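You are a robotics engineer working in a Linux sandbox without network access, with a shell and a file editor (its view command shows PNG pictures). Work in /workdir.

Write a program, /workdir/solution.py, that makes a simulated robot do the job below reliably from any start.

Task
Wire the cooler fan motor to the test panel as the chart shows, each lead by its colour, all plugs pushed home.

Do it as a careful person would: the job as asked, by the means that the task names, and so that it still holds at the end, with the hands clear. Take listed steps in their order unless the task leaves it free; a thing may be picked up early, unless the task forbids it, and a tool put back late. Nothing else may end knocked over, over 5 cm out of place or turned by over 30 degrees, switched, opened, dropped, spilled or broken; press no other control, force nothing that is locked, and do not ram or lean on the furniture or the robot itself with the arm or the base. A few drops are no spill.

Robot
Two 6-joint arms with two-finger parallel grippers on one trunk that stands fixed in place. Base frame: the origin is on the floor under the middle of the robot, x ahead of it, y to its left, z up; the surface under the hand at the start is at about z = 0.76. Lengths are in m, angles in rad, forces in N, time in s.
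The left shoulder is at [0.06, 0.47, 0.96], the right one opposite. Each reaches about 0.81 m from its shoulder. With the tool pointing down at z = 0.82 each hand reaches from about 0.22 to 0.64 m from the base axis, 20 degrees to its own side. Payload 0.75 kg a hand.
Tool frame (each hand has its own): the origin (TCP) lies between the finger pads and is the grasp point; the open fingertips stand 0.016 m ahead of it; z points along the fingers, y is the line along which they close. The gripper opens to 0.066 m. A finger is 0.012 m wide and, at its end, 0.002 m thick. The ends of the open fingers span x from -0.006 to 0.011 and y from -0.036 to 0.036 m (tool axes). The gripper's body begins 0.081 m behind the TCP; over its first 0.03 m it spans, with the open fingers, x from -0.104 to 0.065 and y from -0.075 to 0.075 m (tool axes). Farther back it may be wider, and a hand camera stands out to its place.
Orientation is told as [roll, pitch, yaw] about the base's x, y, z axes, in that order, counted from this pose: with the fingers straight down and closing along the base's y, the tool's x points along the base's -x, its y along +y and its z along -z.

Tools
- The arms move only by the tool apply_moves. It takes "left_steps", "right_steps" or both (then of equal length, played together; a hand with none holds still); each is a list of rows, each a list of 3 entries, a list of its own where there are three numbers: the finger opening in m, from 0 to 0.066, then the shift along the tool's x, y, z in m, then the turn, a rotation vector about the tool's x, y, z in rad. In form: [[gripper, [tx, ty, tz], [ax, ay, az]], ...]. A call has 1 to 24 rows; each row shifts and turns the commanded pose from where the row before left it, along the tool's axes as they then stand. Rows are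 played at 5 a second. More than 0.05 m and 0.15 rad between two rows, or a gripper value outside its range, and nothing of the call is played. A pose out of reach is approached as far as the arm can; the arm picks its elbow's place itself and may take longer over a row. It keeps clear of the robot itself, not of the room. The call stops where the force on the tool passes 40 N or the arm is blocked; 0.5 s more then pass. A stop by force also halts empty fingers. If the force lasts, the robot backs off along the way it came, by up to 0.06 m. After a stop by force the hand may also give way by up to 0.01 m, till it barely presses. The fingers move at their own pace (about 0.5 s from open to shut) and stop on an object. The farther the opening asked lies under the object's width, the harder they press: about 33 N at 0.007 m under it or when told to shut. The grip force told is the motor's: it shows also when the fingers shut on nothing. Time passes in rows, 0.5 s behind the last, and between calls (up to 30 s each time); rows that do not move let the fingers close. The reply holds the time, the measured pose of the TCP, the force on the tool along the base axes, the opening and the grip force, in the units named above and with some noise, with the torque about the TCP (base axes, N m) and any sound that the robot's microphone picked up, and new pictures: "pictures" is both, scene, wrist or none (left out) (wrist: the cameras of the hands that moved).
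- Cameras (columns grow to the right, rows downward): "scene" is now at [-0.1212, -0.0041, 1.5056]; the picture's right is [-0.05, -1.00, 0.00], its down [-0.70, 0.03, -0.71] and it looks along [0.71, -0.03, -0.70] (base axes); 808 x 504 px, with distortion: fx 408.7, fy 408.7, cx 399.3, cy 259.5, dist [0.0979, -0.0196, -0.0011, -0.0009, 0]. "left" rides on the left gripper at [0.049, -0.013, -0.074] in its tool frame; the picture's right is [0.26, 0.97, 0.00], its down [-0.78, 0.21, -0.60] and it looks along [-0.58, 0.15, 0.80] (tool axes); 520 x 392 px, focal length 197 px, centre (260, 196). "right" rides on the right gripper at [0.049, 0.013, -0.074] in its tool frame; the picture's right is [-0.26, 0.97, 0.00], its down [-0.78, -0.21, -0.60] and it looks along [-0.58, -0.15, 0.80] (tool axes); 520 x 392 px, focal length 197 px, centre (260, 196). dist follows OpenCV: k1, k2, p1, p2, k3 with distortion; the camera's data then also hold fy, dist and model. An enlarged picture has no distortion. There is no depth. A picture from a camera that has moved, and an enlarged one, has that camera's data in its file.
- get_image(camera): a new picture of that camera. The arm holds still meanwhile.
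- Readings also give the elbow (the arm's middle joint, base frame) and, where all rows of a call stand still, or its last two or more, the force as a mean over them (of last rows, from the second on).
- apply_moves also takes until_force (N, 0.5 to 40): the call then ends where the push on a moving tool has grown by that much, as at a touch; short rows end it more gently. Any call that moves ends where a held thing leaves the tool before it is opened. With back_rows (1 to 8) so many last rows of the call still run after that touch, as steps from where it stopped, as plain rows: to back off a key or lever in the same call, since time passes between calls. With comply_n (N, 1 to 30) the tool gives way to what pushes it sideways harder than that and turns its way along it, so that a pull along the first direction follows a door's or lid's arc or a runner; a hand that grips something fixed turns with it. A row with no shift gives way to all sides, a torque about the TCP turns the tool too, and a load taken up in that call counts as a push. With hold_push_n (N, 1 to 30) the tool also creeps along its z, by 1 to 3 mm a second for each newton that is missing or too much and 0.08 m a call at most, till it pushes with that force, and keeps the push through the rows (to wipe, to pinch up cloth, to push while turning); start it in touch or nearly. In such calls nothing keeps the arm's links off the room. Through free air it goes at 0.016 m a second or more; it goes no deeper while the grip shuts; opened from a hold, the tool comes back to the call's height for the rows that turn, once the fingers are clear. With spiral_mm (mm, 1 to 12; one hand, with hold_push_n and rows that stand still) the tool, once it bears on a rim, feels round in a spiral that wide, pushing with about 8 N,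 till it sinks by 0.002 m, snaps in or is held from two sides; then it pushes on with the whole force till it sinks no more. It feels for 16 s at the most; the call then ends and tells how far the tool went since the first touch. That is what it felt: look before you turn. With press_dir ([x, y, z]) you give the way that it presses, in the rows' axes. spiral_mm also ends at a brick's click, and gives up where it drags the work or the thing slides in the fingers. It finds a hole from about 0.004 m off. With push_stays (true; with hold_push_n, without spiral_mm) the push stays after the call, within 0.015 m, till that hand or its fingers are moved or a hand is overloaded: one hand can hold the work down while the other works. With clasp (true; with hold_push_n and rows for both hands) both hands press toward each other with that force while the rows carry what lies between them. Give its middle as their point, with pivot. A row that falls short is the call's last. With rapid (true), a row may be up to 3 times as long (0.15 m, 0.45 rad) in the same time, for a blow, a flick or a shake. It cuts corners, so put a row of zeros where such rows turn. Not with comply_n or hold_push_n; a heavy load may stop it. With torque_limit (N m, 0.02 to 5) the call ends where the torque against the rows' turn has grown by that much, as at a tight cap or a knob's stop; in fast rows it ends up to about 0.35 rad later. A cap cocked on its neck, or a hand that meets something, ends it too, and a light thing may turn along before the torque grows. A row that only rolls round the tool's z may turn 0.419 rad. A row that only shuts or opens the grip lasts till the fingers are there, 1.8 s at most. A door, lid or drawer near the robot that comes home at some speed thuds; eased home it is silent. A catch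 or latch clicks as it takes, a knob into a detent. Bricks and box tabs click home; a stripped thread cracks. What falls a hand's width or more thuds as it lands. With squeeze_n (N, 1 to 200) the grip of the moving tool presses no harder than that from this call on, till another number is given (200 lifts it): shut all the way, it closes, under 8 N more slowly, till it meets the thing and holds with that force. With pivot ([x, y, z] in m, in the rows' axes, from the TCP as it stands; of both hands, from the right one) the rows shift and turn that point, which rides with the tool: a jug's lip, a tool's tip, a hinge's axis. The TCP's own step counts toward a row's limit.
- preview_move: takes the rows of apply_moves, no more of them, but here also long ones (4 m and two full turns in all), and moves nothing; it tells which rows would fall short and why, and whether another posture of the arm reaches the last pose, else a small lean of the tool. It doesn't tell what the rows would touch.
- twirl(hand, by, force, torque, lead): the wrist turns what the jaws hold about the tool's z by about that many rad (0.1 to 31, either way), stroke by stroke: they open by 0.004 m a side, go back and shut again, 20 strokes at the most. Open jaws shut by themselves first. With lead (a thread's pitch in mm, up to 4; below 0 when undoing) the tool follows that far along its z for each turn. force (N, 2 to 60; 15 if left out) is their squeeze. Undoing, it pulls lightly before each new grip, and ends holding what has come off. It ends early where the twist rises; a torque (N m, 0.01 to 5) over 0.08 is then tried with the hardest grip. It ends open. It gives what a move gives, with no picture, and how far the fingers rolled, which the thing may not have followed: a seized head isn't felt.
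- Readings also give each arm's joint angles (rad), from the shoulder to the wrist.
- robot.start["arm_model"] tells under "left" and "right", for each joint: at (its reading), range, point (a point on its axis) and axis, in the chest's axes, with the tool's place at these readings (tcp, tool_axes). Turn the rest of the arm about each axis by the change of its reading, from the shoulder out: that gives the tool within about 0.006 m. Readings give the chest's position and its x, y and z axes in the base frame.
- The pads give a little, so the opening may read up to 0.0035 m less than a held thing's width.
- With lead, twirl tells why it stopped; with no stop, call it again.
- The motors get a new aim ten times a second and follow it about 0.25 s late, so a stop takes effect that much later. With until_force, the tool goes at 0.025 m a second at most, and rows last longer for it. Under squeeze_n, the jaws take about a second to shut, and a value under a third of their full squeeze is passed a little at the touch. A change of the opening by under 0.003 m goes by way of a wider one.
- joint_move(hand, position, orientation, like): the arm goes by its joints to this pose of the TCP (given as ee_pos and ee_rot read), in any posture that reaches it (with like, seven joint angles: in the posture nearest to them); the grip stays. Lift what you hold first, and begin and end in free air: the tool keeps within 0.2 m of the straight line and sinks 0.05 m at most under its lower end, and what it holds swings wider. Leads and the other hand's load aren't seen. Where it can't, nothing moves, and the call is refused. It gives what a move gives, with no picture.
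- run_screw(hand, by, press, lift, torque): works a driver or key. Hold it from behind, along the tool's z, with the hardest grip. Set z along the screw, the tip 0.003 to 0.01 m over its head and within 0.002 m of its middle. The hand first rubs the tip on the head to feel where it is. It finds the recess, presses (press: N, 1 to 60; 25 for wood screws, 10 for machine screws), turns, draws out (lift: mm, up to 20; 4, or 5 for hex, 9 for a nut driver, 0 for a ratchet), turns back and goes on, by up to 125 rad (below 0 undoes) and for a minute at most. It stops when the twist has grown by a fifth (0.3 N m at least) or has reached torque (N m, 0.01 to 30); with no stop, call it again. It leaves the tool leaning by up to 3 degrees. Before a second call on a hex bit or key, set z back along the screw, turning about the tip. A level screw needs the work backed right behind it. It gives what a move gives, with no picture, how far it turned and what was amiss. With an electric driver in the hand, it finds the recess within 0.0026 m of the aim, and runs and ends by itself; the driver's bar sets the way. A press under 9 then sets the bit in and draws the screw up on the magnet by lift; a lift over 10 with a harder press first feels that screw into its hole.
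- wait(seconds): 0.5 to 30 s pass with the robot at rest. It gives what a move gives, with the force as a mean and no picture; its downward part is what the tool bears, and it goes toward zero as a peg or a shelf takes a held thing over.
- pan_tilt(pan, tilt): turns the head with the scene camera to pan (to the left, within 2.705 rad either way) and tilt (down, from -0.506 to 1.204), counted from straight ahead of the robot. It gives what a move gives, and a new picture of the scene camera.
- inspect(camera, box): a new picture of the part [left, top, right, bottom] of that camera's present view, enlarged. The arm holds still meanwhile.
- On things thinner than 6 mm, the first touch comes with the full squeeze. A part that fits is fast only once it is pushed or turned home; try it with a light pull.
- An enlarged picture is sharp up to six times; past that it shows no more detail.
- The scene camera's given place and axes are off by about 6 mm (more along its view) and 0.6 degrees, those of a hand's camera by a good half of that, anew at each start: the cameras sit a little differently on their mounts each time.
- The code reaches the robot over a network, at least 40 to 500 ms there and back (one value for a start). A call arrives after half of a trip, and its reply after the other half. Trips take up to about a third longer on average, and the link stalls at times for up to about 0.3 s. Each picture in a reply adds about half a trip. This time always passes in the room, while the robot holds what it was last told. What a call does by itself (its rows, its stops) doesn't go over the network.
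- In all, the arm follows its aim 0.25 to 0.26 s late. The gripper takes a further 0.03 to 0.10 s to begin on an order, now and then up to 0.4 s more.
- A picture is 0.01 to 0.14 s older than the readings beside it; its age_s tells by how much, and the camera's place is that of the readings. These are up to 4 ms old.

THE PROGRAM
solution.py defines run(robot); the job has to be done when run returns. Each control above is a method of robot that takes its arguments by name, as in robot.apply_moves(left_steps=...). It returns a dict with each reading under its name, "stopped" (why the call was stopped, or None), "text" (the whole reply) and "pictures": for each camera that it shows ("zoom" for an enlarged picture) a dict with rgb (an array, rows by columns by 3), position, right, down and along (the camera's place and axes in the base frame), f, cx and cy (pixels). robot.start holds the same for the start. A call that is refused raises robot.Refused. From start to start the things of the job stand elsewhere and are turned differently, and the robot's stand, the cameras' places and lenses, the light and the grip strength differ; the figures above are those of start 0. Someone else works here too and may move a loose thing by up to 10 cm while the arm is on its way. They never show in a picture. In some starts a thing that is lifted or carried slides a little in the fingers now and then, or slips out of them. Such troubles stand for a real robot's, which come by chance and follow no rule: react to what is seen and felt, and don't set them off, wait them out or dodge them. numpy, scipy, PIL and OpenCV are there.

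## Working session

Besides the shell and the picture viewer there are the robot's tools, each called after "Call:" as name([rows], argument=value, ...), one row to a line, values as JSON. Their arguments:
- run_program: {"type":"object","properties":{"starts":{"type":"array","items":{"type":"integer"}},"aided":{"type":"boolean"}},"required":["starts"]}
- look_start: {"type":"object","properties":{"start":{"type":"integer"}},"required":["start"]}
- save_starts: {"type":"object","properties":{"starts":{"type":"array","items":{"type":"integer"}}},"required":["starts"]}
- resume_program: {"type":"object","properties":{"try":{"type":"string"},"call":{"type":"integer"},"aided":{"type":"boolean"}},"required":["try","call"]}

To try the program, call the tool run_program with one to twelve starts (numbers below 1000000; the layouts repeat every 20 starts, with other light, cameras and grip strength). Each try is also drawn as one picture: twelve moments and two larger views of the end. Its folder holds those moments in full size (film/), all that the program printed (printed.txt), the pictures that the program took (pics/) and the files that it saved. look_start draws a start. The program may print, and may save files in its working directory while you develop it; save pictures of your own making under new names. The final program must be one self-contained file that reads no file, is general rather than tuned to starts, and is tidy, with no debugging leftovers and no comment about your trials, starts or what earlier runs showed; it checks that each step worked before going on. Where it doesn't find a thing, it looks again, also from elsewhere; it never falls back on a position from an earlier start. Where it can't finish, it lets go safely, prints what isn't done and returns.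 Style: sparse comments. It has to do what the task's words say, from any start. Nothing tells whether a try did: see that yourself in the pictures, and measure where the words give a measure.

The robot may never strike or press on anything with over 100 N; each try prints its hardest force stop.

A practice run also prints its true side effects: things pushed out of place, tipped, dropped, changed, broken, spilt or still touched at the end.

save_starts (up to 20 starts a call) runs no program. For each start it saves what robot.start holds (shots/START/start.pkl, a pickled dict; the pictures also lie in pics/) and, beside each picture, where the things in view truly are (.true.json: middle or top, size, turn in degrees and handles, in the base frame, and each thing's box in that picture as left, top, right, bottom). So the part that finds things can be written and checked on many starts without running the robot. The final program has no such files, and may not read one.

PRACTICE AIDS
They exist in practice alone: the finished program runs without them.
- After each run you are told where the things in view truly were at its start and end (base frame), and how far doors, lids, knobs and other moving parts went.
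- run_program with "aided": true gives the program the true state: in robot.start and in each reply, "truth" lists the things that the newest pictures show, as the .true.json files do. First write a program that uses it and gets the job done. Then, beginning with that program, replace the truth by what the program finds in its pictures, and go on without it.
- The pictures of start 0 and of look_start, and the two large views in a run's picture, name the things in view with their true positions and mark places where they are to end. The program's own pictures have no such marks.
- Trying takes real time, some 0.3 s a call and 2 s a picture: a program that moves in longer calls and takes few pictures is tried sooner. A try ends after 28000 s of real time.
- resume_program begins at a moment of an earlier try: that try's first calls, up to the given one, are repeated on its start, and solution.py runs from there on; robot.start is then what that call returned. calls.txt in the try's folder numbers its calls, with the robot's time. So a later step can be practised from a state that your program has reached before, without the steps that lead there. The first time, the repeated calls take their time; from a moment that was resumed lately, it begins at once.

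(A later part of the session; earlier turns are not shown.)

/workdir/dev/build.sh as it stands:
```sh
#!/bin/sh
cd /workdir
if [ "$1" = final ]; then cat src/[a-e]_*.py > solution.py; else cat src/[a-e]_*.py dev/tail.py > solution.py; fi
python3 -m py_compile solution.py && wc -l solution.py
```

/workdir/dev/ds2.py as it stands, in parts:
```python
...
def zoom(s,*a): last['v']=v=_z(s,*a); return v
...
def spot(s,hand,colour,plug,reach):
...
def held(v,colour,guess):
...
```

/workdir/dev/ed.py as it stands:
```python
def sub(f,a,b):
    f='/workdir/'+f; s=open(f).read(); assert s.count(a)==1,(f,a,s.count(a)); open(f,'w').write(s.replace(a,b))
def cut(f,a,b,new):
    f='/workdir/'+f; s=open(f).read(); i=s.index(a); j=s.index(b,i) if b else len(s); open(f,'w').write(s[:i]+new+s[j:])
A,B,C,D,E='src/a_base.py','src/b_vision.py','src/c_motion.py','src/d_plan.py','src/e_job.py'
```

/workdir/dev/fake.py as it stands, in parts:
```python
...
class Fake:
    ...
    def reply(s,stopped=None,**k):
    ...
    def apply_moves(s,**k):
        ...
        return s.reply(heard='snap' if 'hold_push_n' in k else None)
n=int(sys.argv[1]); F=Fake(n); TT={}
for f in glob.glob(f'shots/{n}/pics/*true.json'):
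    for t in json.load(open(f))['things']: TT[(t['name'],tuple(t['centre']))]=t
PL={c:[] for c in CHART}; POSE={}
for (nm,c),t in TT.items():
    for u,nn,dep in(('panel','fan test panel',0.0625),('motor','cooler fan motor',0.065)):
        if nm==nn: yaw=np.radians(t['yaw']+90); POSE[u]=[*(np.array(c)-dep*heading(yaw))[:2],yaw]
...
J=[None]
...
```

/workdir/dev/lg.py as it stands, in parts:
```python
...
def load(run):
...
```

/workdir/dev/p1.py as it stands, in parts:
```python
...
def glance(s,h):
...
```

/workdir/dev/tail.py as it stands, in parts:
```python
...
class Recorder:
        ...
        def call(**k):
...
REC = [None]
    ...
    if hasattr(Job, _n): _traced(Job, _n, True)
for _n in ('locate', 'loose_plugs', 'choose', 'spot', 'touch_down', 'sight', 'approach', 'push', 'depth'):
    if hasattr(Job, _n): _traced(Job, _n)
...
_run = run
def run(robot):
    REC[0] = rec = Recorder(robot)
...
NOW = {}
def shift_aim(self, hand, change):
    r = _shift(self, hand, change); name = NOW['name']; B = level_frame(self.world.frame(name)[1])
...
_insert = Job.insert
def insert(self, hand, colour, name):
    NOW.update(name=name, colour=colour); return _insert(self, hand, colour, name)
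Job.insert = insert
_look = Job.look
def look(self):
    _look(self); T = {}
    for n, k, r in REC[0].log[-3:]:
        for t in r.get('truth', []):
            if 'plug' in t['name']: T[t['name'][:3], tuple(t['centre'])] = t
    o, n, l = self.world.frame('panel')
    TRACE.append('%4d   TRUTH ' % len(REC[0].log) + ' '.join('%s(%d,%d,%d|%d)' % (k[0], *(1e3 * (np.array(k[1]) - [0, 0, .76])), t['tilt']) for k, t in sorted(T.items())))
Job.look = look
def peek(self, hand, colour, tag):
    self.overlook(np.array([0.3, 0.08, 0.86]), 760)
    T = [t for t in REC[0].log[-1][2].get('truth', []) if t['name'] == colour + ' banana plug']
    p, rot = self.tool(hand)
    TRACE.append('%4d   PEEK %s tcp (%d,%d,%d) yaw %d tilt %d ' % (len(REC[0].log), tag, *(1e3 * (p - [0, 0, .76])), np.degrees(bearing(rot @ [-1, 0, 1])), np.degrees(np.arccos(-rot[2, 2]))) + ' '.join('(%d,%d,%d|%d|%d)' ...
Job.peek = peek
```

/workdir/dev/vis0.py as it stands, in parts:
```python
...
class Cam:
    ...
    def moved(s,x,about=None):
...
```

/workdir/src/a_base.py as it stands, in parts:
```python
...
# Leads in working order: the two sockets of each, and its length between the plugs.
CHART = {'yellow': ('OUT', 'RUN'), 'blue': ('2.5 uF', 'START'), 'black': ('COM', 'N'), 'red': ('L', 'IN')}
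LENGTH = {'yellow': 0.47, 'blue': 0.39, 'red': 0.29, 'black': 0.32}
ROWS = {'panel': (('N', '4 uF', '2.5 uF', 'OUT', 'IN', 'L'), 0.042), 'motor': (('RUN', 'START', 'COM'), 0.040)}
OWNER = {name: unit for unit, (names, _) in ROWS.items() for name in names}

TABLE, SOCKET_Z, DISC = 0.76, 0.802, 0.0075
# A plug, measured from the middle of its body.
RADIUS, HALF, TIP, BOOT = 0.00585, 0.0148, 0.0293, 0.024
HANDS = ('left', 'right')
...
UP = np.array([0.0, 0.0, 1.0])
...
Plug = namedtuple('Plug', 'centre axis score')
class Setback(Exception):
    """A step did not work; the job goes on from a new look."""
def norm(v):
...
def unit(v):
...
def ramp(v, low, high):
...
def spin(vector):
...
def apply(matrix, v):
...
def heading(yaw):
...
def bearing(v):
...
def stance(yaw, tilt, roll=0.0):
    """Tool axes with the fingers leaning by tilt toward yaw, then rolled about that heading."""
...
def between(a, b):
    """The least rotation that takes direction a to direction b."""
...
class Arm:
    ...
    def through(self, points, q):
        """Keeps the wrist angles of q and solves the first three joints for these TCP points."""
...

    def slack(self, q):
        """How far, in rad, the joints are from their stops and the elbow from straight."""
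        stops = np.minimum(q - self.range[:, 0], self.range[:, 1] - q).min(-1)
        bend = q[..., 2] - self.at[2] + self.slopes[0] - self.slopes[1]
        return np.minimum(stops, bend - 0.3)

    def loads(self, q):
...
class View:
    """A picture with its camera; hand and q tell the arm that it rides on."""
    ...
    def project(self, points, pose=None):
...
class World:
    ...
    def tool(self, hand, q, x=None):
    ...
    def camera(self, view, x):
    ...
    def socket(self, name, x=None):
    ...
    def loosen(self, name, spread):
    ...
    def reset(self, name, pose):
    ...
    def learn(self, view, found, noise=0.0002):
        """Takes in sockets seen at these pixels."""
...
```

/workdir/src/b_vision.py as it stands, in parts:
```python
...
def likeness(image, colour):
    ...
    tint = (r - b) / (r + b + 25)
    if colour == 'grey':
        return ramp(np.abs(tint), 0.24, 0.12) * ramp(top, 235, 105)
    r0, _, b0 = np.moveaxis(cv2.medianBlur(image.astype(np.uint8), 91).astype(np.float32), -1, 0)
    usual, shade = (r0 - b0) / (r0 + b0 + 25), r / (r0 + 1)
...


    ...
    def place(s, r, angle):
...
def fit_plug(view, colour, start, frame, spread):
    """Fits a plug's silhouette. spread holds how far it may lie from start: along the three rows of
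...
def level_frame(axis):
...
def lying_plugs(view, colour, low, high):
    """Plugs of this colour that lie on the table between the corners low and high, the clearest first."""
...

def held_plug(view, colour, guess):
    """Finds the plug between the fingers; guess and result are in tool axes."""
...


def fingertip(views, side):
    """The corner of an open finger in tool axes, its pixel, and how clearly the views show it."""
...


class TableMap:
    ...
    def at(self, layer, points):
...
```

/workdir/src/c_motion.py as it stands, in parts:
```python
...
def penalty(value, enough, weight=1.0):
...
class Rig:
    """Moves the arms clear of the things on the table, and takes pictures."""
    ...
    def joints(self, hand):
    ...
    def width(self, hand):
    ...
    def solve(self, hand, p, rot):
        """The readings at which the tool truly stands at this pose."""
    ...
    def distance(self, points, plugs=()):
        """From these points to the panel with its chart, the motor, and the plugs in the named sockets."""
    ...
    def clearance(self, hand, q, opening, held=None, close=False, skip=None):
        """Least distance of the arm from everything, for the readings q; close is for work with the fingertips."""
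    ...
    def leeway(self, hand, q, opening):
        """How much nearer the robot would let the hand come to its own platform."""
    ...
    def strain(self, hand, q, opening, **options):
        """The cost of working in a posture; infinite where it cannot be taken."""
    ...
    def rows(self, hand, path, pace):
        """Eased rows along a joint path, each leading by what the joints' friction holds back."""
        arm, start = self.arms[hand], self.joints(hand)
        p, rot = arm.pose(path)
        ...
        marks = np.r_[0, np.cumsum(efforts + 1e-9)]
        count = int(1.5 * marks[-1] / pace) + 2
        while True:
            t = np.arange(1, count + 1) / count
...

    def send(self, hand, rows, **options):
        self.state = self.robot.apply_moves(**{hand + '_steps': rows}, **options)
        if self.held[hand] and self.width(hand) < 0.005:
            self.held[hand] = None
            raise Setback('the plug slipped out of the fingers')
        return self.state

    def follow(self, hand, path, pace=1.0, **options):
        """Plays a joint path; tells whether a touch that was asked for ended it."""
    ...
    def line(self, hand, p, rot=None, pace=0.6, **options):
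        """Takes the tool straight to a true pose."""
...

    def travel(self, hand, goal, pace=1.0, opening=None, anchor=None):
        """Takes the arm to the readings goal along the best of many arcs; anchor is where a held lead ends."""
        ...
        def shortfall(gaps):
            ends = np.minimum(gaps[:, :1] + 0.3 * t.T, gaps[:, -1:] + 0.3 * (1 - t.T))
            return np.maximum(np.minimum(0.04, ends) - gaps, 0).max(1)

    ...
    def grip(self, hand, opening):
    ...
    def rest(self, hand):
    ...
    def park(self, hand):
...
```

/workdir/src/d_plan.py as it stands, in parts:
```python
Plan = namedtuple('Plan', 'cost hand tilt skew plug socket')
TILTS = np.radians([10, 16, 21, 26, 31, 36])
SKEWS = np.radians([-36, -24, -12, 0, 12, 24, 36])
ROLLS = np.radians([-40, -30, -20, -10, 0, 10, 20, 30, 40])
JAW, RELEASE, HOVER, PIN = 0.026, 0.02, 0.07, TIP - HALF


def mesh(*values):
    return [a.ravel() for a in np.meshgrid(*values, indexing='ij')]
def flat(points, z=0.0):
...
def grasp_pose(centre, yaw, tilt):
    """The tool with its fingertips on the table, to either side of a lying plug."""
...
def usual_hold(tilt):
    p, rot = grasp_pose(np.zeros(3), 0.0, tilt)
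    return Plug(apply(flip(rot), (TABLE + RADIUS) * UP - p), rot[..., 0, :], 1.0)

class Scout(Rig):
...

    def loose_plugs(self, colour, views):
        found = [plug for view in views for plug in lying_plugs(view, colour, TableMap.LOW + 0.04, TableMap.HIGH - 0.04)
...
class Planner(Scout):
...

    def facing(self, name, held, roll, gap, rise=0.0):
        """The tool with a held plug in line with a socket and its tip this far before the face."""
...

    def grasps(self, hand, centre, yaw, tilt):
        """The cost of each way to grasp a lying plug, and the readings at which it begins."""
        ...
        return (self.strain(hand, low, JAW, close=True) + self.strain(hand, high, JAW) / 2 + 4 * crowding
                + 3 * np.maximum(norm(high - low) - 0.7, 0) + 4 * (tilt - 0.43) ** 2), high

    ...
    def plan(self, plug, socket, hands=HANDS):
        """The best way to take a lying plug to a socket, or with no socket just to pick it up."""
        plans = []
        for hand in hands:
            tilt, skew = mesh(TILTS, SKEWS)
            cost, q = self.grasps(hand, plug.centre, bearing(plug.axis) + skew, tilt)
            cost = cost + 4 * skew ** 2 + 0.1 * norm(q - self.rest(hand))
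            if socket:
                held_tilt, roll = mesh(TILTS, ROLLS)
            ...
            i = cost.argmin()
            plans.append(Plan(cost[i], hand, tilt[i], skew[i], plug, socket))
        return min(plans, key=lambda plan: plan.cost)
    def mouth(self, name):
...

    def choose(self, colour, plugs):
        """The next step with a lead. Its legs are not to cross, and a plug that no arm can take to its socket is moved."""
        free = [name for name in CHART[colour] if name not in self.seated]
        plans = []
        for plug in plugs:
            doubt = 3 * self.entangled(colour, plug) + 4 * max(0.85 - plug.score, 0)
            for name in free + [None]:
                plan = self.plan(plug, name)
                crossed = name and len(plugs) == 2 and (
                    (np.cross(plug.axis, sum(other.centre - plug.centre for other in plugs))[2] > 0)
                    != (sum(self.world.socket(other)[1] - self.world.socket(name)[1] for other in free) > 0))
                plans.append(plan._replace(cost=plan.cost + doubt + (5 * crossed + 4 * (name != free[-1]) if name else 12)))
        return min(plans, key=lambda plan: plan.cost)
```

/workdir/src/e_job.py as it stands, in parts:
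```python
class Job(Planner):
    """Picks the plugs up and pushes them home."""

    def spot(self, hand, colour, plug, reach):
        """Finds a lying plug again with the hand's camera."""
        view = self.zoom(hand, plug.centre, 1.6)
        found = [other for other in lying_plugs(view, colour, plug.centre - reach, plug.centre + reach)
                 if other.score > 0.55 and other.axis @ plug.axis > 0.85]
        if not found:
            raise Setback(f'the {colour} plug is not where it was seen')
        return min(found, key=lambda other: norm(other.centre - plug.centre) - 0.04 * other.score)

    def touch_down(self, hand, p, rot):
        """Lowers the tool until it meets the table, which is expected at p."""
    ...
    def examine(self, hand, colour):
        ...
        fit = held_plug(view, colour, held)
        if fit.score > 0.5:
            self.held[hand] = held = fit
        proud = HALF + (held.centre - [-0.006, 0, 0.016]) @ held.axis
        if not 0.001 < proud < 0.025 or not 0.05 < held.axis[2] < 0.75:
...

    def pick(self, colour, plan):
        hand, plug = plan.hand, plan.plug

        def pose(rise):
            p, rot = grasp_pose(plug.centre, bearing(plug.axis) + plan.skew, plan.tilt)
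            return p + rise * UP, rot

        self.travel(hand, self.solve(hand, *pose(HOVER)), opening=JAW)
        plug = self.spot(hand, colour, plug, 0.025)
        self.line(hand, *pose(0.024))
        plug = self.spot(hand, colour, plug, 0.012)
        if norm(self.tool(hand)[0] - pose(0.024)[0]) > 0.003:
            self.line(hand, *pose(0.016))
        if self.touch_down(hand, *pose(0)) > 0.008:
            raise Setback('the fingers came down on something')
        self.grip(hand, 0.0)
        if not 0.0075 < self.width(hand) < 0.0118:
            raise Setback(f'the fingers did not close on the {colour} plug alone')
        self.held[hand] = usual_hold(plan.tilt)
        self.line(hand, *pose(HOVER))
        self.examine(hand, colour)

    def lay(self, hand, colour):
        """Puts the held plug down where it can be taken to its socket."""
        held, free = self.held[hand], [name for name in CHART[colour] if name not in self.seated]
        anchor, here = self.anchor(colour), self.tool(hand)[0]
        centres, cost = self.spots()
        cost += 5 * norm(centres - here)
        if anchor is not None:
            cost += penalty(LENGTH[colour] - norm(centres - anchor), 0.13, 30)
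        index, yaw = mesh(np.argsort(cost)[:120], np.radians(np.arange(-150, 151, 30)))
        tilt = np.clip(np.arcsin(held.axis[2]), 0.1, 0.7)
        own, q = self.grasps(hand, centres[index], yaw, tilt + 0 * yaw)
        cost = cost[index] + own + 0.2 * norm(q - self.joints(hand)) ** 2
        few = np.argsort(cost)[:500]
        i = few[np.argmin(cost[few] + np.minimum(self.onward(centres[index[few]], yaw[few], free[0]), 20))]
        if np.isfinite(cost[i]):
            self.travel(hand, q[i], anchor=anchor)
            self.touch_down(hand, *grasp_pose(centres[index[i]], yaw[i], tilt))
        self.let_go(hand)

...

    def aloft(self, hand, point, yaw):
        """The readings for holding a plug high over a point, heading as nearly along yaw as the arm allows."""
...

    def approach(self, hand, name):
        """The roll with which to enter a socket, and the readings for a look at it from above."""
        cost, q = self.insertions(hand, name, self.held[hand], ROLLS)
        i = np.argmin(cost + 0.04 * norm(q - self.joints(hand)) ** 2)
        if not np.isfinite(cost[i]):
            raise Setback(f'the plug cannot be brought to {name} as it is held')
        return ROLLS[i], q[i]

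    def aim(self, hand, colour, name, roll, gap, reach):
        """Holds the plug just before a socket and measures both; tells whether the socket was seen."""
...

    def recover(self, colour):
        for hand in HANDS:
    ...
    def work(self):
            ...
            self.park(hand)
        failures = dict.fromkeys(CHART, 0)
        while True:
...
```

```bash
cd /workdir; cat > dev/g1.py <<'E'
import sys,pickle,glob,time; import numpy as np
exec(''.join(open('src/'+f).read() for f in ('a_base.py','b_vision.py')))
def unpack(d):
    v=View.__new__(View); v.__dict__=dict(d,image=d['image'].astype(np.float32),masks={}); return v
def propped(view, colour, plug):
    fits = []
    ray = plug.centre - view.place
    for dip in (0, 0.14, 0.28, 0.42, -0.14):
        axis = np.cos(dip) * unit(plug.axis * [1, 1, 0]) - np.sin(dip) * UP
        height = TABLE + max(RADIUS * np.cos(dip) + HALF * abs(np.sin(dip)), 0.002 + TIP * np.sin(dip))
        start = Plug(view.place + ray * (height - view.place[2]) / ray[2], axis, 0)
        fit = fit_plug(view, colour, start, level_frame(axis), [0.004, 0.004, SP, 0.15, ST])
        fits.append(fit._replace(score=fit.score - 0.1 * abs(dip)))
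    return max(fits, key=lambda f:f.score)
SP,ST=float(sys.argv[1]),float(sys.argv[2])
for f in sorted(glob.glob('dev/ds_*.pkl')):
    o=[]
    for kind,run,i,colour,v,guess,res,T in pickle.load(open(f,'rb')):
        if kind!='spot' or res is None: continue
        v=unpack(v); res=Plug(*res); t=min(T,key=lambda t:norm(np.array(t['centre'])-res.centre))
        p=propped(v,colour,res)
        o.append('%s%d:%d/%.0f(%.2f>%.2f)'%(colour[:3],i,90-t['tilt'],np.degrees(-np.arcsin(p.axis[2])),res.score,p.score))
    print(f[11:-4],' '.join(o))
E
python3 dev/g1.py 0.001 0.06
```

```text
start12 yel25:0/0(0.89>1.00) yel27:0/0(0.85>1.00) yel72:2/1(0.98>0.96) yel74:2/4(0.87>0.97) blu107:0/4(0.96>0.99) blu109:0/1(0.98>0.98) blu153:0/1(1.00>1.00) blu155:0/1(1.00>1.00) bla188:0/3(0.88>0.93) bla190:0/2(0.78>0.89) bla235:0/-0(0.71>0.85) bla237:0/-2(0.89>0.88) bla254:0/-1(0.94>0.95) bla256:0/-2(0.98>1.00) red290:0/-0(0.96>1.00) red292:0/-0(0.98>1.00) red325:0/1(1.00>1.00) red327:0/2(0.99>0.98)
start13 yel25:0/-1(0.99>0.98) yel27:0/-0(0.98>0.98) yel71:13/10(0.88>1.00) yel73:13/12(0.82>0.99) blu105:0/4(0.99>0.99) blu107:0/0(0.98>1.00) bla162:0/11(0.87>0.94) bla164:0/2(0.72>0.73) red219:0/0(0.99>1.00) red221:0/1(0.98>1.00) red255:3/8(0.98>0.95) red257:3/4(0.94>0.95)
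start2 yel25:0/-1(0.99>1.00) yel27:0/-1(0.98>1.00) yel72:17/16(0.81>0.95) yel74:17/15(0.78>0.98) yel88:3/3(1.00>1.00) yel90:3/4(1.00>1.00) blu158:0/4(0.98>0.99) blu160:0/1(0.98>1.00) bla216:0/9(0.87>0.88) bla218:0/1(0.88>0.90) red273:0/-2(0.96>0.93) red275:0/3(0.91>0.97) red310:17/19(0.84>0.96) red312:17/16(0.73>0.99) red326:8/6(0.97>1.00) red328:8/8(0.88>1.00) red342:12/9(0.89>0.96) red344:12/11(0.76>1.00)
start6 yel25:0/9(0.81>0.83) yel27:0/10(0.83>0.87) yel71:1/8(0.97>0.94) yel73:1/2(0.97>0.95) blu105:0/6(0.91>0.99) blu107:0/2(0.95>0.99) blu151:0/-0(0.99>1.00) blu153:0/-2(0.94>0.96) bla202:0/10(0.91>0.92) bla204:0/-1(0.91>0.88) bla262:0/-4(0.63>0.54) red272:0/-2(0.95>1.00) red274:0/0(0.96>1.00) red308:0/1(0.99>1.00) red310:0/1(1.00>1.00)
start8 yel25:0/4(0.97>0.95) yel27:0/7(0.94>0.94) yel70:0/1(0.99>0.98) yel72:0/2(0.98>0.97) blu150:0/5(0.98>0.99) blu152:0/0(1.00>0.98) blu197:0/2(0.99>1.00) blu199:0/1(1.00>1.00) bla231:0/3(0.92>0.93) bla233:0/2(0.90>0.95) bla278:0/0(0.95>0.95) bla280:0/1(0.94>0.91) bla296:0/7(0.90>0.94) bla298:0/3(0.88>0.84) bla364:0/1(0.96>0.94) bla366:0/-2(0.96>0.96) red382:0/1(0.94>1.00) red384:0/0(0.97>1.00) red417:0/1(0.99>1.00) red419:0/3(1.00>1.00)
```

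```bash
cd /workdir/dev; cp -r ../src ../src_014; cat > /tmp/e1.py <<'E'
from ed import *
sub(A,"OWNER = {name: unit for unit, (names, _) in ROWS.items() for name in names}\n",
"OWNER = {name: unit for unit, (names, _) in ROWS.items() for name in names}\nCOLOUR = {name: colour for colour, names in CHART.items() for name in names}\n")
sub(B,"""    if colour == 'grey':
        return ramp(np.abs(tint), 0.24, 0.12) * ramp(top, 235, 105)
""","""    if colour in ('grey', 'dark'):
        return ramp(np.abs(tint), 0.24, 0.12) * (ramp(top, 235, 105) if colour == 'grey' else ramp(top, 140, 65))
""")
cut(B,"def held_plug(","def fingertip(",'''def propped(view, colour, plug):
    """Fits a lying plug again, allowing for a stiff wire that holds its tail off the table."""
    fits, ray = [], plug.centre - view.place
    for dip in (0, 0.14, 0.28, 0.42, -0.14):
        axis = np.cos(dip) * unit(plug.axis * [1, 1, 0]) - np.sin(dip) * UP
        height = TABLE + max(RADIUS * np.cos(dip) + HALF * abs(np.sin(dip)), 0.002 + TIP * np.sin(dip))
        start = Plug(view.place + ray * (height - view.place[2]) / ray[2], axis, 0)
        fits.append(fit_plug(view, colour, start, level_frame(axis), [0.004, 0.004, 0.001, 0.15, 0.06 if dip else 0.02]))
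    best = max(fits, key=lambda fit: fit.score - 0.25 * abs(fit.axis[2]))
    return best if best.score > plug.score + 0.06 else plug


def held_plug(view, colour, guess):
    """Finds the plug between the fingers; guess and result are in tool axes."""
    p, rot = view.tool
    looks = ('grey', 'dark') if colour == 'black' else (colour,)
    frame = np.array([guess.axis, [0, 1, 0], np.cross(guess.axis, [0, 1, 0])]) @ rot.T
    start = Plug(p + rot @ guess.centre, frame[0], 0)
    same = [fit_plug(view, look, start, frame, [0.003, 0.001, 0.002, 0.02, 0.025]) for look in looks]
    fits = [(fit.score + 0.08, fit) for fit in same]
    for slide, pitch, look in product((0, -0.005, 0.005, -0.011, 0.011), (0, -0.2, 0.2, -0.45, 0.45), looks):
        if max(fit.score for _, fit in fits) > 0.85:
            break
        axis = rot @ spin([0, pitch, 0]) @ guess.axis
        frame = np.array([axis, rot[:, 1], np.cross(axis, rot[:, 1])])
        start = Plug(p + rot @ guess.centre + slide * axis, axis, 0)
        fit = fit_plug(view, look, start, frame, [0.006, 0.001, 0.002, 0.02, 0.15])
        fits.append((fit.score - 0.1 * abs(pitch) - 3 * abs(slide), fit))
    best = max(fits, key=lambda pair: pair[0])[1]
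    return Plug((best.centre - p) @ rot, best.axis @ rot, best.score)


''')
E
python3 /tmp/e1.py; cd ..; cat > dev/g2.py <<'E'
import sys,pickle,glob,time; import numpy as np
exec(''.join(open('src/'+f).read() for f in ('a_base.py','b_vision.py')))
def unpack(d):
    v=View.__new__(View); v.__dict__=dict(d,image=d['image'].astype(np.float32),masks={}); return v
for f in sorted(glob.glob('dev/ds_*.pkl')):
    o=[];o2=[];prev=None
    for kind,run,i,colour,v,guess,res,T in pickle.load(open(f,'rb')):
        if res is None: continue
        v=unpack(v); res=Plug(*res); guess=Plug(*guess)
        if kind=='spot':
            t=min(T,key=lambda t:norm(np.array(t['centre'])-res.centre)); p=propped(v,colour,res); e=np.degrees(-np.arcsin(p.axis[2]))
            if abs(e-90+t['tilt'])>3: o.append('%s%d:%d/%.0f(%.2f>%.2f)'%(colour[:3],i,90-t['tilt'],e,res.score,p.score))
        elif colour=='black':
            t=min(T,key=lambda t:norm(np.array(t['centre'])-v.tool[0])); g=guess if guess.score==1 or prev is None else prev
            p=held_plug(v,colour,g); prev=p
            o2.append('%d:%d/%.0f(%.2f>%.2f)'%(i,90-t['tilt'],np.degrees(-np.arcsin((v.tool[1]@p.axis)[2])),res.score,p.score))
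    print(f[11:-4],' '.join(o),'\n   held',' '.join(o2))
E
python3 dev/g2.py
```

```text
Traceback (most recent call last):
  File "/tmp/e1.py", line 1, in <module>
    from ed import *
ModuleNotFoundError: No module named 'ed'
Traceback (most recent call last):
  File "/workdir/dev/g2.py", line 11, in <module>
    t=min(T,key=lambda t:norm(np.array(t['centre'])-res.centre)); p=propped(v,colour,res); e=np.degrees(-np.arcsin(p.axis[2]))
                                                                    ^^^^^^^
NameError: name 'propped' is not defined
```

```bash
cd /workdir; PYTHONPATH=dev python3 /tmp/e1.py; python3 dev/g2.py
```

```text
start12 yel74:2/7(0.87>1.00) 
   held 194:0/-0(0.68>0.68) 211:0/-0(0.73>0.73) 213:1/-0(0.72>0.72) 242:-1/-1(0.72>0.76) 261:1/0(0.78>0.81) 265:0/-0(0.65>0.85) 267:0/-2(0.59>0.93)
start13 bla162:0/11(0.87>0.96) 
   held 168:-1/-0(0.68>0.73) 185:-7/-2(0.60>0.79) 187:0/3(0.50>0.72)
start2 red326:8/1(0.97>0.97) red342:12/8(0.89>0.96) 
   held 222:-1/-1(0.70>0.70) 239:-1/-0(0.68>0.68) 241:-1/-0(0.64>0.68)
start6 yel27:0/5(0.83>0.89) 
   held 208:-1/-2(0.53>0.53) 225:0/-1(0.75>0.72) 227:0/-1(0.72>0.71)
start8 bla296:0/7(0.90>0.96) 
   held 237:0/-1(0.61>0.61) 254:1/0(0.97>0.97) 256:1/1(0.86>0.97) 284:0/-0(1.00>1.00) 302:0/-0(0.91>0.91) 306:0/-1(0.53>0.67) 308:10/8(0.59>0.70) 328:13/10(0.63>0.75) 330:12/9(0.64>0.71) 352:15/14(0.54>0.67) 354:14/13(0.69>0.67) 370:0/-4(0.95>0.95)
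```

```bash
cd /workdir; cat > /tmp/e2.py <<'E'
from ed import *
# motion
sub(C,'''        """Eased rows along a joint path, each leading by what the joints' friction holds back."""''',
'''        """Eased rows along a joint path, each leading by what the joints' friction holds back.
        At pace 0 they fill one call."""''')
sub(C,"        count = int(1.5 * marks[-1] / pace) + 2\n","        count = int(1.5 * marks[-1] / pace) + 2 if pace else 24\n")
sub(C,'''        self.state = self.robot.apply_moves(**{hand + '_steps': rows}, **options)
''','''        try:
            self.state = self.robot.apply_moves(**{hand + '_steps': rows}, **options)
        except self.robot.Refused as refusal:
            raise Setback(f'a move was refused: {refusal}')
''')
sub(C,'''    def shift_aim(self''','''    def glide(self, hand, goal, pace):
        """Takes the TCP straight to where it stands at the readings goal, while the wrist turns evenly."""
        arm, start, t = self.arms[hand], self.joints(hand), np.linspace(0, 1, 13)[1:, None]
        p0, p1 = arm.pose(np.array([start, goal]))[0]
        self.follow(hand, arm.through(p0 + t * (p1 - p0), start + t * (goal - start)), pace)

    def shift_aim(self''')
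sub(A,'''    def slack(self, q):
        """How far, in rad, the joints are from their stops and the elbow from straight."""
        stops = np.minimum(q - self.range[:, 0], self.range[:, 1] - q).min(-1)
        bend = q[..., 2] - self.at[2] + self.slopes[0] - self.slopes[1]
        return np.minimum(stops, bend - 0.3)
''','''    def bend(self, q):
        return q[..., 2] - self.at[2] + self.slopes[0] - self.slopes[1]

    def slack(self, q):
        """How far, in rad, the joints are from their stops and the elbow from straight."""
        stops = np.minimum(q - self.range[:, 0], self.range[:, 1] - q).min(-1)
        return np.minimum(stops, self.bend(q) - 0.3)
''')
# planning
sub(D,"JAW, RELEASE, HOVER, PIN = 0.026, 0.02, 0.07, TIP - HALF\n",
"""JAW, RELEASE, HOVER, PIN = 0.026, 0.02, 0.07, TIP - HALF
# Before a socket the plug waits low and nose up, so that its wire stays off the robot's platform.
WAITING = dict(gap=0.025, rise=0.04, nose=0.2)
""")
sub(D,"(TABLE + RADIUS) * UP - p), rot[..., 0, :], 1.0)","(TABLE + RADIUS) * UP - p), rot[..., 0, :], 0.0)")
cut(D,"    def facing(self","    def grasps(self",'''    def facing(self, name, held, roll, gap, rise=0.0, nose=0.0):
        """The tool with a held plug in line with a socket and its tip this far before the face."""
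        _, inward, left = self.world.frame(name)
        rot = stance(bearing(inward), np.arcsin(held.axis[..., 2]), roll)
        rot = spin(-nose * left) @ between(apply(rot, held.axis), inward) @ rot
        return self.world.socket(name) - gap * inward + rise * UP - apply(rot, held.centre + TIP * held.axis), rot

    def insertions(self, hand, name, held, roll):
        """The cost of each way into a socket, and the readings at which it begins."""
        seat, front, waiting = (self.solve(hand, *self.facing(name, held, roll, **where))
                                for where in (dict(gap=-PIN), dict(gap=0.024), WAITING))
        cost = (self.strain(hand, seat, RELEASE, close=True, skip=name) + penalty(self.arms[hand].bend(seat), 1.2, 14)
                + sum(self.strain(hand, q, 0.01, close=True, skip=name) for q in (front, waiting)) / 2)
        return cost + 1.5 * roll ** 2 + 3 * np.maximum(norm(seat - waiting) + norm(seat - front) - 1.0, 0), waiting

''')
sub(D,'''        plans = []
        for hand in hands:
            tilt, skew = mesh(TILTS, SKEWS)
            cost, q = self.grasps(hand, plug.centre, bearing(plug.axis) + skew, tilt)
            cost = cost + 4 * skew ** 2 + 0.1 * norm(q - self.rest(hand))
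''','''        plans, dip = [], -np.arcsin(plug.axis[2])
        for hand in hands:
            tilt, skew = mesh(TILTS, SKEWS)
            cost, q = self.grasps(hand, plug.centre, bearing(plug.axis) + skew, tilt - dip)
            cost = cost + 4 * (tilt - 0.45) ** 2 + 6 * skew ** 2 + 0.1 * norm(q - self.rest(hand))
''')
sub(D,"plans.append(Plan(cost[i], hand, tilt[i], skew[i], plug, socket))","plans.append(Plan(cost[i], hand, tilt[i] - dip, skew[i], plug, socket))")
sub(D," - 0.7, 0) + 4 * (tilt - 0.43) ** 2), high"," - 0.7, 0)), high")
cut(D,"    def choose(self",None,'''    def choose(self, colour, plugs):
        """The next step with a lead; a plug that no arm can take to its socket is moved."""
        free = [name for name in CHART[colour] if name not in self.seated]
        plans = []
        for plug in plugs:
            doubt = 3 * self.entangled(colour, plug) + 4 * max(0.85 - plug.score, 0)
            crossed = np.cross(plug.axis, sum(other.centre - plug.centre for other in plugs)) @ UP * self.run_of(colour)[1] < 0
            for name in free + [None]:
                plan = self.plan(plug, name)
                plans.append(plan._replace(cost=plan.cost + doubt + (crossed + 7 * (name != free[0]) if name else 12)))
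        return min(plans, key=lambda plan: plan.cost)

    def run_of(self, colour):
        first, second = map(self.world.socket, CHART[colour])
        return second - first

    def front(self, points, depth):
        """These points, set at a depth before the faces of the motor and the panel."""
        points = flat(points, SOCKET_Z)
        ahead = np.arange(0.6, 0.2, -0.004)
        lines = points[..., None, :] * [0, 1, 1] + ahead[:, None] * [1, 0, 0]
        first = np.where(self.distance(lines) < depth, ahead, points[..., :1] - depth).min(-1)
        return points * [0, 1, 1] + first[..., None] * [1, 0, 0]

    def landings(self, colour, name, shift):
        """Places for a lead's free plug while the other goes into this socket, the best first."""
        other = next(other for other in CHART[colour] if other != name)
        start, span = self.world.socket(name), self.world.socket(other) - self.world.socket(name)
        beyond = [far for far in ((self.world.socket(taken) - start) @ unit(span) for taken in self.seated) if far > norm(span)]
        reach = min([0.6 * LENGTH[colour]] + [far - 0.045 for far in beyond]) - abs(shift)
        points = start + np.maximum(reach - 0.015 * np.arange(8), 0.05)[:, None] * unit(span)
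        return self.front(points, np.clip(self.world.socket(other)[0] - 0.27, 0.05, 0.075) + shift / 2)

    def aloft(self, hand, colour, spots, yaw, height):
        """The readings at which a held lead's free plug hangs this high over one of the spots, the first if it can."""
        index, turn, nose = mesh(range(len(spots)), np.radians(np.arange(-90, 91, 15)), np.radians(np.arange(20, 71, 10)))
        rise = LENGTH[colour] + 0.07 + height - 0.055 * (1 - np.sin(nose))
        p = flat(spots[index], TABLE + rise) + 0.06 * np.cos(nose)[:, None] * heading(yaw + turn)
        q = self.solve(hand, p, stance(yaw + turn, np.arcsin(self.held[hand].axis[2]) + nose))
        cost = (self.strain(hand, q, 0.01) + 2 * turn ** 2 + 2 * (nose - 0.9) ** 2 + 0.5 * index
                + 0.2 * norm(q - self.joints(hand)) ** 2)
        if not np.isfinite(cost.min()):
            raise Setback(f'the {hand} arm cannot lift the {colour} lead clear')
        return q[cost.argmin()]

    def drawn_out(self, hand, colour, name, end):
        """The readings at which a held lead lies stretched from its other end past this socket."""
        (_, inward, left), held = self.world.frame(name), self.held[hand]
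        p, rot = self.facing(name, held, 0.0, **WAITING)
        side = np.sign((p - end) @ left)
        cramped = ramp(p[0] - LENGTH[colour] / 4, 0.22, 0.18)
        spare = cramped * max(LENGTH[colour] - 0.08 - abs((p - end) @ left), 0)
        share, turn, rise, nose = mesh((1, 0.7, 0.4, 0), (0, 0.3, 0.6), (0.01, 0.03, 0.06), (0.2, 0.4, 0.6))
        q = self.solve(hand, p + np.outer(side * spare * share, left) + np.outer(rise, UP),
                       stance(bearing(inward) + side * turn * cramped, np.arcsin(held.axis[2]) + nose))
        return q[np.argmin(self.strain(hand, q, 0.01) + 6 * (1 - share) - turn + 15 * rise - nose)]
''')
sub(A,"CHART = {'yellow': ('OUT', 'RUN'), 'blue': ('2.5 uF', 'START'), 'black': ('COM', 'N'), 'red': ('L', 'IN')}",
"CHART = {'yellow': ('RUN', 'OUT'), 'blue': ('START', '2.5 uF'), 'black': ('N', 'COM'), 'red': ('IN', 'L')}")
# job
cut(E,"    def spot(self","    def touch_down(",'''    def spot(self, hand, colour, plug, reach):
        """Finds a lying plug again with the hand's camera."""
        view = self.zoom(hand, plug.centre, 1.6)
        found = [other for other in lying_plugs(view, colour, plug.centre - reach, plug.centre + reach)
                 if other.score > 0.55 and other.axis @ unit(flat(plug.axis)) > 0.85]
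        if not found:
            raise Setback(f'the {colour} plug is not where it was seen')
        return propped(view, colour, min(found, key=lambda other: norm(other.centre - plug.centre) - 0.04 * other.score))

''')
sub(E,'''        if fit.score > 0.5:
            self.held[hand] = held = fit
''','''        if fit.score > max(0.5, min(held.score - 0.15, 0.7)):
            self.held[hand] = held = fit
''')
cut(E,"    def pick(self","    def lay(self",'''    def pick(self, colour, plan):
        hand, plug = plan.hand, plan.plug

        def pose(rise):
            p, rot = grasp_pose(plug.centre, bearing(plug.axis) + plan.skew, plan.tilt)
            return p + rise * UP, rot

        self.travel(hand, self.solve(hand, *pose(HOVER)), opening=JAW)
        for reach in (0.025, 0.012, 0.012):
            plug = self.spot(hand, colour, plug, reach)
            turned = abs(plug.axis[2] - plan.plug.axis[2]) > 0.07
            if turned:
                better = self.plan(plug, plan.socket, [hand])
                plan = better if np.isfinite(better.cost) else plan._replace(plug=plug)
            if reach < 0.02 and not turned:
                break
            self.line(hand, *pose(0.024))
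        if norm(self.tool(hand)[0] - pose(0.024)[0]) > 0.003:
            self.line(hand, *pose(0.016))
        if self.touch_down(hand, *pose(0)) > 0.008:
            raise Setback('the fingers came down on something')
        self.take(hand, colour, usual_hold(plan.tilt - np.arcsin(plug.axis[2])))
        self.line(hand, *pose(0.045))
        self.examine(hand, colour)

    def take(self, hand, colour, hold):
        self.grip(hand, 0.0)
        if not 0.0075 < self.width(hand) < 0.0118:
            raise Setback(f'the fingers did not close on the {colour} plug alone')
        self.held[hand] = hold

    def unplug(self, name):
        """Draws a plug out of its socket; tells which hand has it."""
        colour, hold = COLOUR[name], usual_hold(0.45)
        ways = {hand: self.insertions(hand, name, hold, ROLLS) for hand in HANDS}
        hand = min(HANDS, key=lambda hand: ways[hand][0].min())
        cost, q = ways[hand]
        roll, inward = ROLLS[cost.argmin()], self.world.frame(name)[1]
        self.travel(hand, q[cost.argmin()], opening=RELEASE + 0.004)
        for rise in (0.03, 0.016):
            self.line(hand, *self.facing(name, hold, roll, -PIN, rise))
            view = self.zoom(hand, self.world.socket(name) - HALF * inward, 1.6)
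            plug = self.socketed(view, name)
            if plug.score > 0.5:
                self.world.loosen(OWNER[name], [0.001, 0.001, 0.005])
                self.world.learn(view, {name: view.project(plug.centre + HALF * inward)}, 0.0006)
        self.line(hand, *self.facing(name, hold, roll, -PIN), pace=0.3)
        self.take(hand, colour, hold)
        self.seated.discard(name)
        self.back_off(hand, 0.04)
        self.world.loosen(OWNER[name], [0.004, 0.002, 0.03])
        self.examine(hand, colour)
        return hand

''')
cut(E,"    def aloft(self","    def approach(",'''    def hang(self, hand, colour, name, shift):
        """Carries a lead hanging free, and lays it out from near its second socket past its first."""
        p, rot = self.tool(hand)
        ahead = unit(flat(rot @ self.held[hand].axis))
        self.line(hand, flat(p - 0.04 * ahead, TABLE + 0.15), pace=1.0)
        self.travel(hand, self.aloft(hand, colour, self.lift_spots(p, ahead), bearing(ahead), -0.02))
        self.line(hand, self.tool(hand)[0] + 0.11 * UP, pace=0.25)
        self.peek(hand, colour, 'lifted')
        yaw = bearing(self.world.frame(name)[1])
        self.travel(hand, self.aloft(hand, colour, self.landings(colour, name, shift), yaw, 0.09), pace=0)
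        self.peek(hand, colour, 'hanging')
        self.line(hand, self.tool(hand)[0] - 0.11 * UP, pace=0)
        self.peek(hand, colour, 'touch')
        p, rot = self.tool(hand)
        self.glide(hand, self.drawn_out(hand, colour, name, p), 0.6)
        self.peek(hand, colour, 'laid')

''')
sub(D,"    def aloft(self",'''    def lift_spots(self, point, ahead):
        """Places over which to lift a lead whose plug was taken here, the best first."""
        behind = flat(point - 0.08 * ahead)
        return behind + np.linspace(0, 0.6, 5)[:, None] * (np.array([0.3, behind[1], 0]) - behind)

    def aloft(self''')
sub(D,"    def loose_plugs(self",'''    def socketed(self, view, name):
        """Fits the plug that should sit in a socket."""
        inward = self.world.frame(name)[1]
        start = Plug(self.world.socket(name) - HALF * inward, inward, 0)
        looks = ('black', 'grey', 'dark') if COLOUR[name] == 'black' else (COLOUR[name],)
        fits = [fit_plug(view, look, start, level_frame(inward), [0.004, 0.003, 0.0003, 0.03, 0.005]) for look in looks]
        return max(fits, key=lambda fit: fit.score)

    def loose_plugs(self''')
cut(E,"    def approach(","    def aim(",'''    def approach(self, hand, name):
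        """The roll with which to enter a socket, and the readings at which to wait before it."""
        cost, q = self.insertions(hand, name, self.held[hand], ROLLS)
        i = np.argmin(cost + 0.04 * norm(q - self.joints(hand)) ** 2)
        if not np.isfinite(cost[i]):
            raise Setback(f'the plug cannot be brought to {name} as it is held')
        return ROLLS[i], q[i]

''')
cut(E,"    def insert(self","    def recover(",'''    def insert(self, hand, colour, name):
        roll, q = self.approach(hand, name)
        self.travel(hand, q, pace=0.7, anchor=self.anchor(colour), berth=0.02)
        self.peek(hand, colour, 'waiting')
        self.world.loosen(OWNER[name], [0.001, 0.001, 0.005])
        self.sight(self.glance(hand), 1)
        for rise in (0.0003, 0.0008, -0.001, 0.0003, 0.002, -0.002, 0.0008):
            seen = [self.aim(hand, colour, name, roll, gap, reach) for gap, reach in ((0.024, 0.008), (0.014, 0.004))]
            if not any(seen):
                break
            home = self.push(hand, name, roll, rise)
            self.world.loosen(OWNER[name], [0.001, 0.001, 0.01])
            if home:
                self.seated.add(name)
                self.let_go(hand, RELEASE)
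                return
            self.back_off(hand, 0.03)
        raise Setback(f'the {colour} plug did not go into {name}')

    def advance(self, colour, misses):
        """Does the next thing that this lead needs."""
        plugs = self.loose_plugs(colour, self.views)
        plan = self.choose(colour, plugs) if plugs else None
        taken = [name for name in CHART[colour] if name in self.seated]
        if taken and (plan is None or not np.isfinite(plan.cost) or misses % 3 == 2):
            hand, name, stays = self.unplug(taken[0]), taken[0], False
        elif plan is None or not np.isfinite(plan.cost):
            raise Setback(f'no hand can get at a loose {colour} plug')
        else:
            self.pick(colour, plan)
            hand, name = plan.hand, plan.socket
            if name is None:
                return self.lay(hand, colour)
            way = unit(self.run_of(colour)) * (1 if name == CHART[colour][0] else -1)
            offsets = [plug.centre - self.mouth(name) for plug in plugs if plug is not plan.plug]
            stays = taken or any(offset @ way > 0.06 and norm(offset) < 0.9 * LENGTH[colour] for offset in offsets)
        if not stays:
            self.approach(hand, name)
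            self.hang(hand, colour, name, (0, 0.03, -0.02)[self.hangs[colour] % 3])
            self.hangs[colour] += 1
        self.insert(hand, colour, name)

''')
sub(E,'''    """Picks the plugs up and pushes them home."""
''','''    """Picks the plugs up and pushes them home."""

    def __init__(self, robot):
        super().__init__(robot)
        self.hangs = dict.fromkeys(CHART, 0)
''')
cut(E,"        failures = dict.fromkeys","def run(",'''        steps, misses = dict.fromkeys(CHART, 0), dict.fromkeys(CHART, 0)
        while True:
            self.look()
            todo = [colour for colour, names in CHART.items() if not self.seated.issuperset(names) and steps[colour] < 7]
            if not todo:
                return
            colour = todo[0]
            steps[colour] += 1
            try:
                self.advance(colour, misses[colour])
                misses[colour] = 0
            except Setback as trouble:
                print(trouble)
                misses[colour] += 1
                self.recover(colour)


''')
sub(C,"def travel(self, hand, goal, pace=1.0, opening=None, anchor=None):","def travel(self, hand, goal, pace=1.0, opening=None, anchor=None, berth=0.04):")
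sub(C,"np.maximum(np.minimum(0.04, ends) - gaps, 0)","np.maximum(np.minimum(berth, ends) - gaps, 0)")
sub('dev/tail.py',"for _n in ('locate', 'loose_plugs', 'choose',","for _n in ('locate', 'loose_plugs', 'choose', 'socketed',")
sub('dev/tail.py',"np.array([0.3, 0.08, 0.86]), 760)","np.array([self.world.socket('N')[0] - 0.08, 0.06, 0.78]), 900)")
E
PYTHONPATH=dev python3 /tmp/e2.py; dev/build.sh; grep -n "free\[0\]\|free\[-1\]" src/*.py
```

```text
1552 solution.py
src/d_plan.py:210:                plans.append(plan._replace(cost=plan.cost + doubt + (crossed + 7 * (name != free[0]) if name else 12)))
src/e_job.py:108:        i = few[np.argmin(cost[few] + np.minimum(self.onward(centres[index[few]], yaw[few], free[0]), 20))]
```

```bash
cd /workdir; cat > dev/fk.py <<'E'
import sys,pickle,time,json,glob; import numpy as np
src=open('dev/fake.py').read(); exec(src[:src.index("n=int(sys.argv[1])")])
Rig.FRICTION=Rig.FRICTION*0.01
class T:
    def may_be_filled(s,p): return np.zeros(p.shape[:-1],bool)
    leads={}
def peek(s,h,c,tag):
    p,rot=s.tool(h); O.append('%s(%d,%d,%d y%d t%d)'%(tag[:2],*(1e3*(p-[0,0,.76])),np.degrees(bearing(rot@[-1,0,1])),np.degrees(np.arccos(-rot[2,2]))))
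Job.peek=peek
for n in map(int,sys.argv[1:]):
    F=Fake(n); REC[0]=rec=Recorder(F); J=Job(rec); J.table=T(); J.located=True; TT={}; PL={c:[] for c in CHART}
    for f in glob.glob(f'shots/{n}/pics/*true.json'):
        for t in json.load(open(f))['things']: TT[(t['name'],tuple(t['centre']))]=t
    for (nm,c),t in TT.items():
        for u,nn,dep in(('panel','fan test panel',0.0625),('motor','cooler fan motor',0.065)):
            if nm==nn: yaw=np.radians(t['yaw']+90); J.world.reset(u,[*(np.array(c)-dep*heading(yaw))[:2],yaw])
        if 'banana' in nm:
            col=nm.split()[0]; ax=heading(np.radians(t['yaw']+(-90 if col in('yellow','blue') else 90))); PL[col].append(Plug(np.array(c)-0.002*ax,ax,1))
    for h in HANDS: J.park(h)
    for c in CHART:
        O=[]; plan=J.choose(c,PL[c]); h=plan.hand; p,rot=grasp_pose(plan.plug.centre,bearing(plan.plug.axis)+plan.skew,plan.tilt)
        F.q[h]=J.solve(h,p+0.045*UP,rot); J.state=F.reply(); J.held[h]=usual_hold(plan.tilt); J.opening[h]=0; F.w[h]=0.0101; F.path=[]; J.state=F.reply()
        try:
            J.hang(h,c,plan.socket,0); roll,q=J.approach(h,plan.socket); J.travel(h,q,pace=0.7,berth=0.02); peek(J,h,c,'wa')
        except Setback as e: O.append(str(e))
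        C=np.array([(J.clearance(h,q,w),J.leeway(h,q,w),J.arms[h].slack(q)) for h,q,w in F.path])
        print(n,c[:3],h[0],'%.1f'%plan.cost,plan.socket,' '.join(O),'min %.3f %.3f %.2f'%tuple(C.min(0)),'z %d'%(1e3*max(J.arms[h].pose(q)[0][2]-.76 for h,q,w in F.path[-12:])),flush=True)
        J.held[h]=None; J.seated|=set(CHART[c]); F.q[h]=J.rest(h); J.state=F.reply()
E
python3 dev/fk.py 2 9 1 4 2>&1 | cut -c1-220
```

```text
2 yel l 0.8 RUN li(280,345,616 y-84 t66) ha(276,-69,625 y-57 t86) to(276,-69,513 y-57 t86) la(244,318,96 y36 t38) wa(249,181,87 y1 t27) min 0.051 0.031 0.22 z 96
2 blu l 0.8 START li(441,357,536 y-76 t71) ha(295,-73,541 y-27 t81) to(295,-73,428 y-27 t81) la(246,234,96 y36 t43) wa(249,141,87 y1 t32) min 0.028 0.024 0.18 z 96
2 bla r 1.3 N li(458,-324,461 y100 t75) ha(296,116,464 y30 t76) to(293,116,351 y30 t75) la(263,-98,96 y-28 t48) wa(264,19,87 y3 t38) min 0.021 0.019 0.22 z 96
2 red r 2.2 IN li(255,-272,425 y100 t65) ha(292,-300,438 y44 t86) to(292,-300,323 y44 t86) la(263,-111,96 y22 t48) wa(265,-146,87 y0 t37) min 0.033 0.014 0.33 z 101
9 yel l 1.6 RUN li(261,105,615 y-97 t66) ha(270,-67,623 y-56 t85) to(271,-66,511 y-56 t85) la(328,320,97 y22 t50) wa(292,153,87 y-11 t27) min 0.040 0.051 0.23 z 96
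9 blu l 0.8 START li(434,305,536 y-95 t71) ha(280,-145,544 y-56 t91) to(282,-144,432 y-56 t91) la(294,161,97 y17 t55) wa(283,114,87 y-11 t32) min 0.031 0.024 0.29 z 97
9 bla r 1.2 N li(436,-404,459 y63 t66) ha(305,83,459 y35 t66) to(305,82,349 y34 t66) la(266,-161,98 y-29 t49) wa(257,-56,87 y8 t38) min 0.032 0.022 0.37 z 98
9 red r 1.2 IN li(273,-427,429 y90 t66) ha(306,-372,442 y35 t86) to(306,-372,331 y35 t86) la(269,-192,98 y22 t48) wa(271,-221,88 y4 t37) min 0.035 0.016 0.09 z 100
1 yel l 0.7 RUN li(343,249,616 y-97 t66) the left arm cannot lift the yellow lead clear min 0.069 0.122 0.21 z 616
1 blu l 0.7 START li(478,246,536 y-88 t71) ha(318,-155,545 y-57 t90) to(318,-155,434 y-57 t91) la(256,152,97 y36 t44) wa(259,48,87 y2 t32) min 0.028 0.029 0.15 z 97
1 bla r 1.6 N li(469,-407,466 y91 t86) ha(321,6,450 y9 t66) to(321,5,338 y8 t66) la(331,-56,97 y-6 t70) wa(330,-60,86 y-3 t51) min 0.028 0.035 0.29 z 100
1 red r 1.1 IN li(289,-387,429 y102 t66) ha(311,-389,441 y24 t86) to(311,-389,331 y24 t86) la(314,-223,97 y-6 t60) wa(315,-223,87 y-6 t37) min 0.039 0.031 0.12 z 99
4 yel l 0.7 RUN the left arm cannot reach there min 0.060 0.232 0.28 z 515
4 blu l 3.0 START li(440,185,528 y-80 t76) ha(434,-104,541 y-63 t96) to(435,-103,429 y-63 t96) la(438,108,96 y-3 t70) wa(439,108,87 y-3 t47) min 0.010 0.076 0.23 z 98
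4 bla r 1.7 N the right arm cannot reach there min 0.043 0.315 0.29 z 361
4 red r 0.9 IN li(392,-380,435 y90 t75) ha(424,-350,434 y23 t75) to(422,-347,321 y24 t75) la(422,-187,98 y-5 t60) wa(423,-187,88 y-5 t37) min 0.039 0.102 0.33 z 98
```

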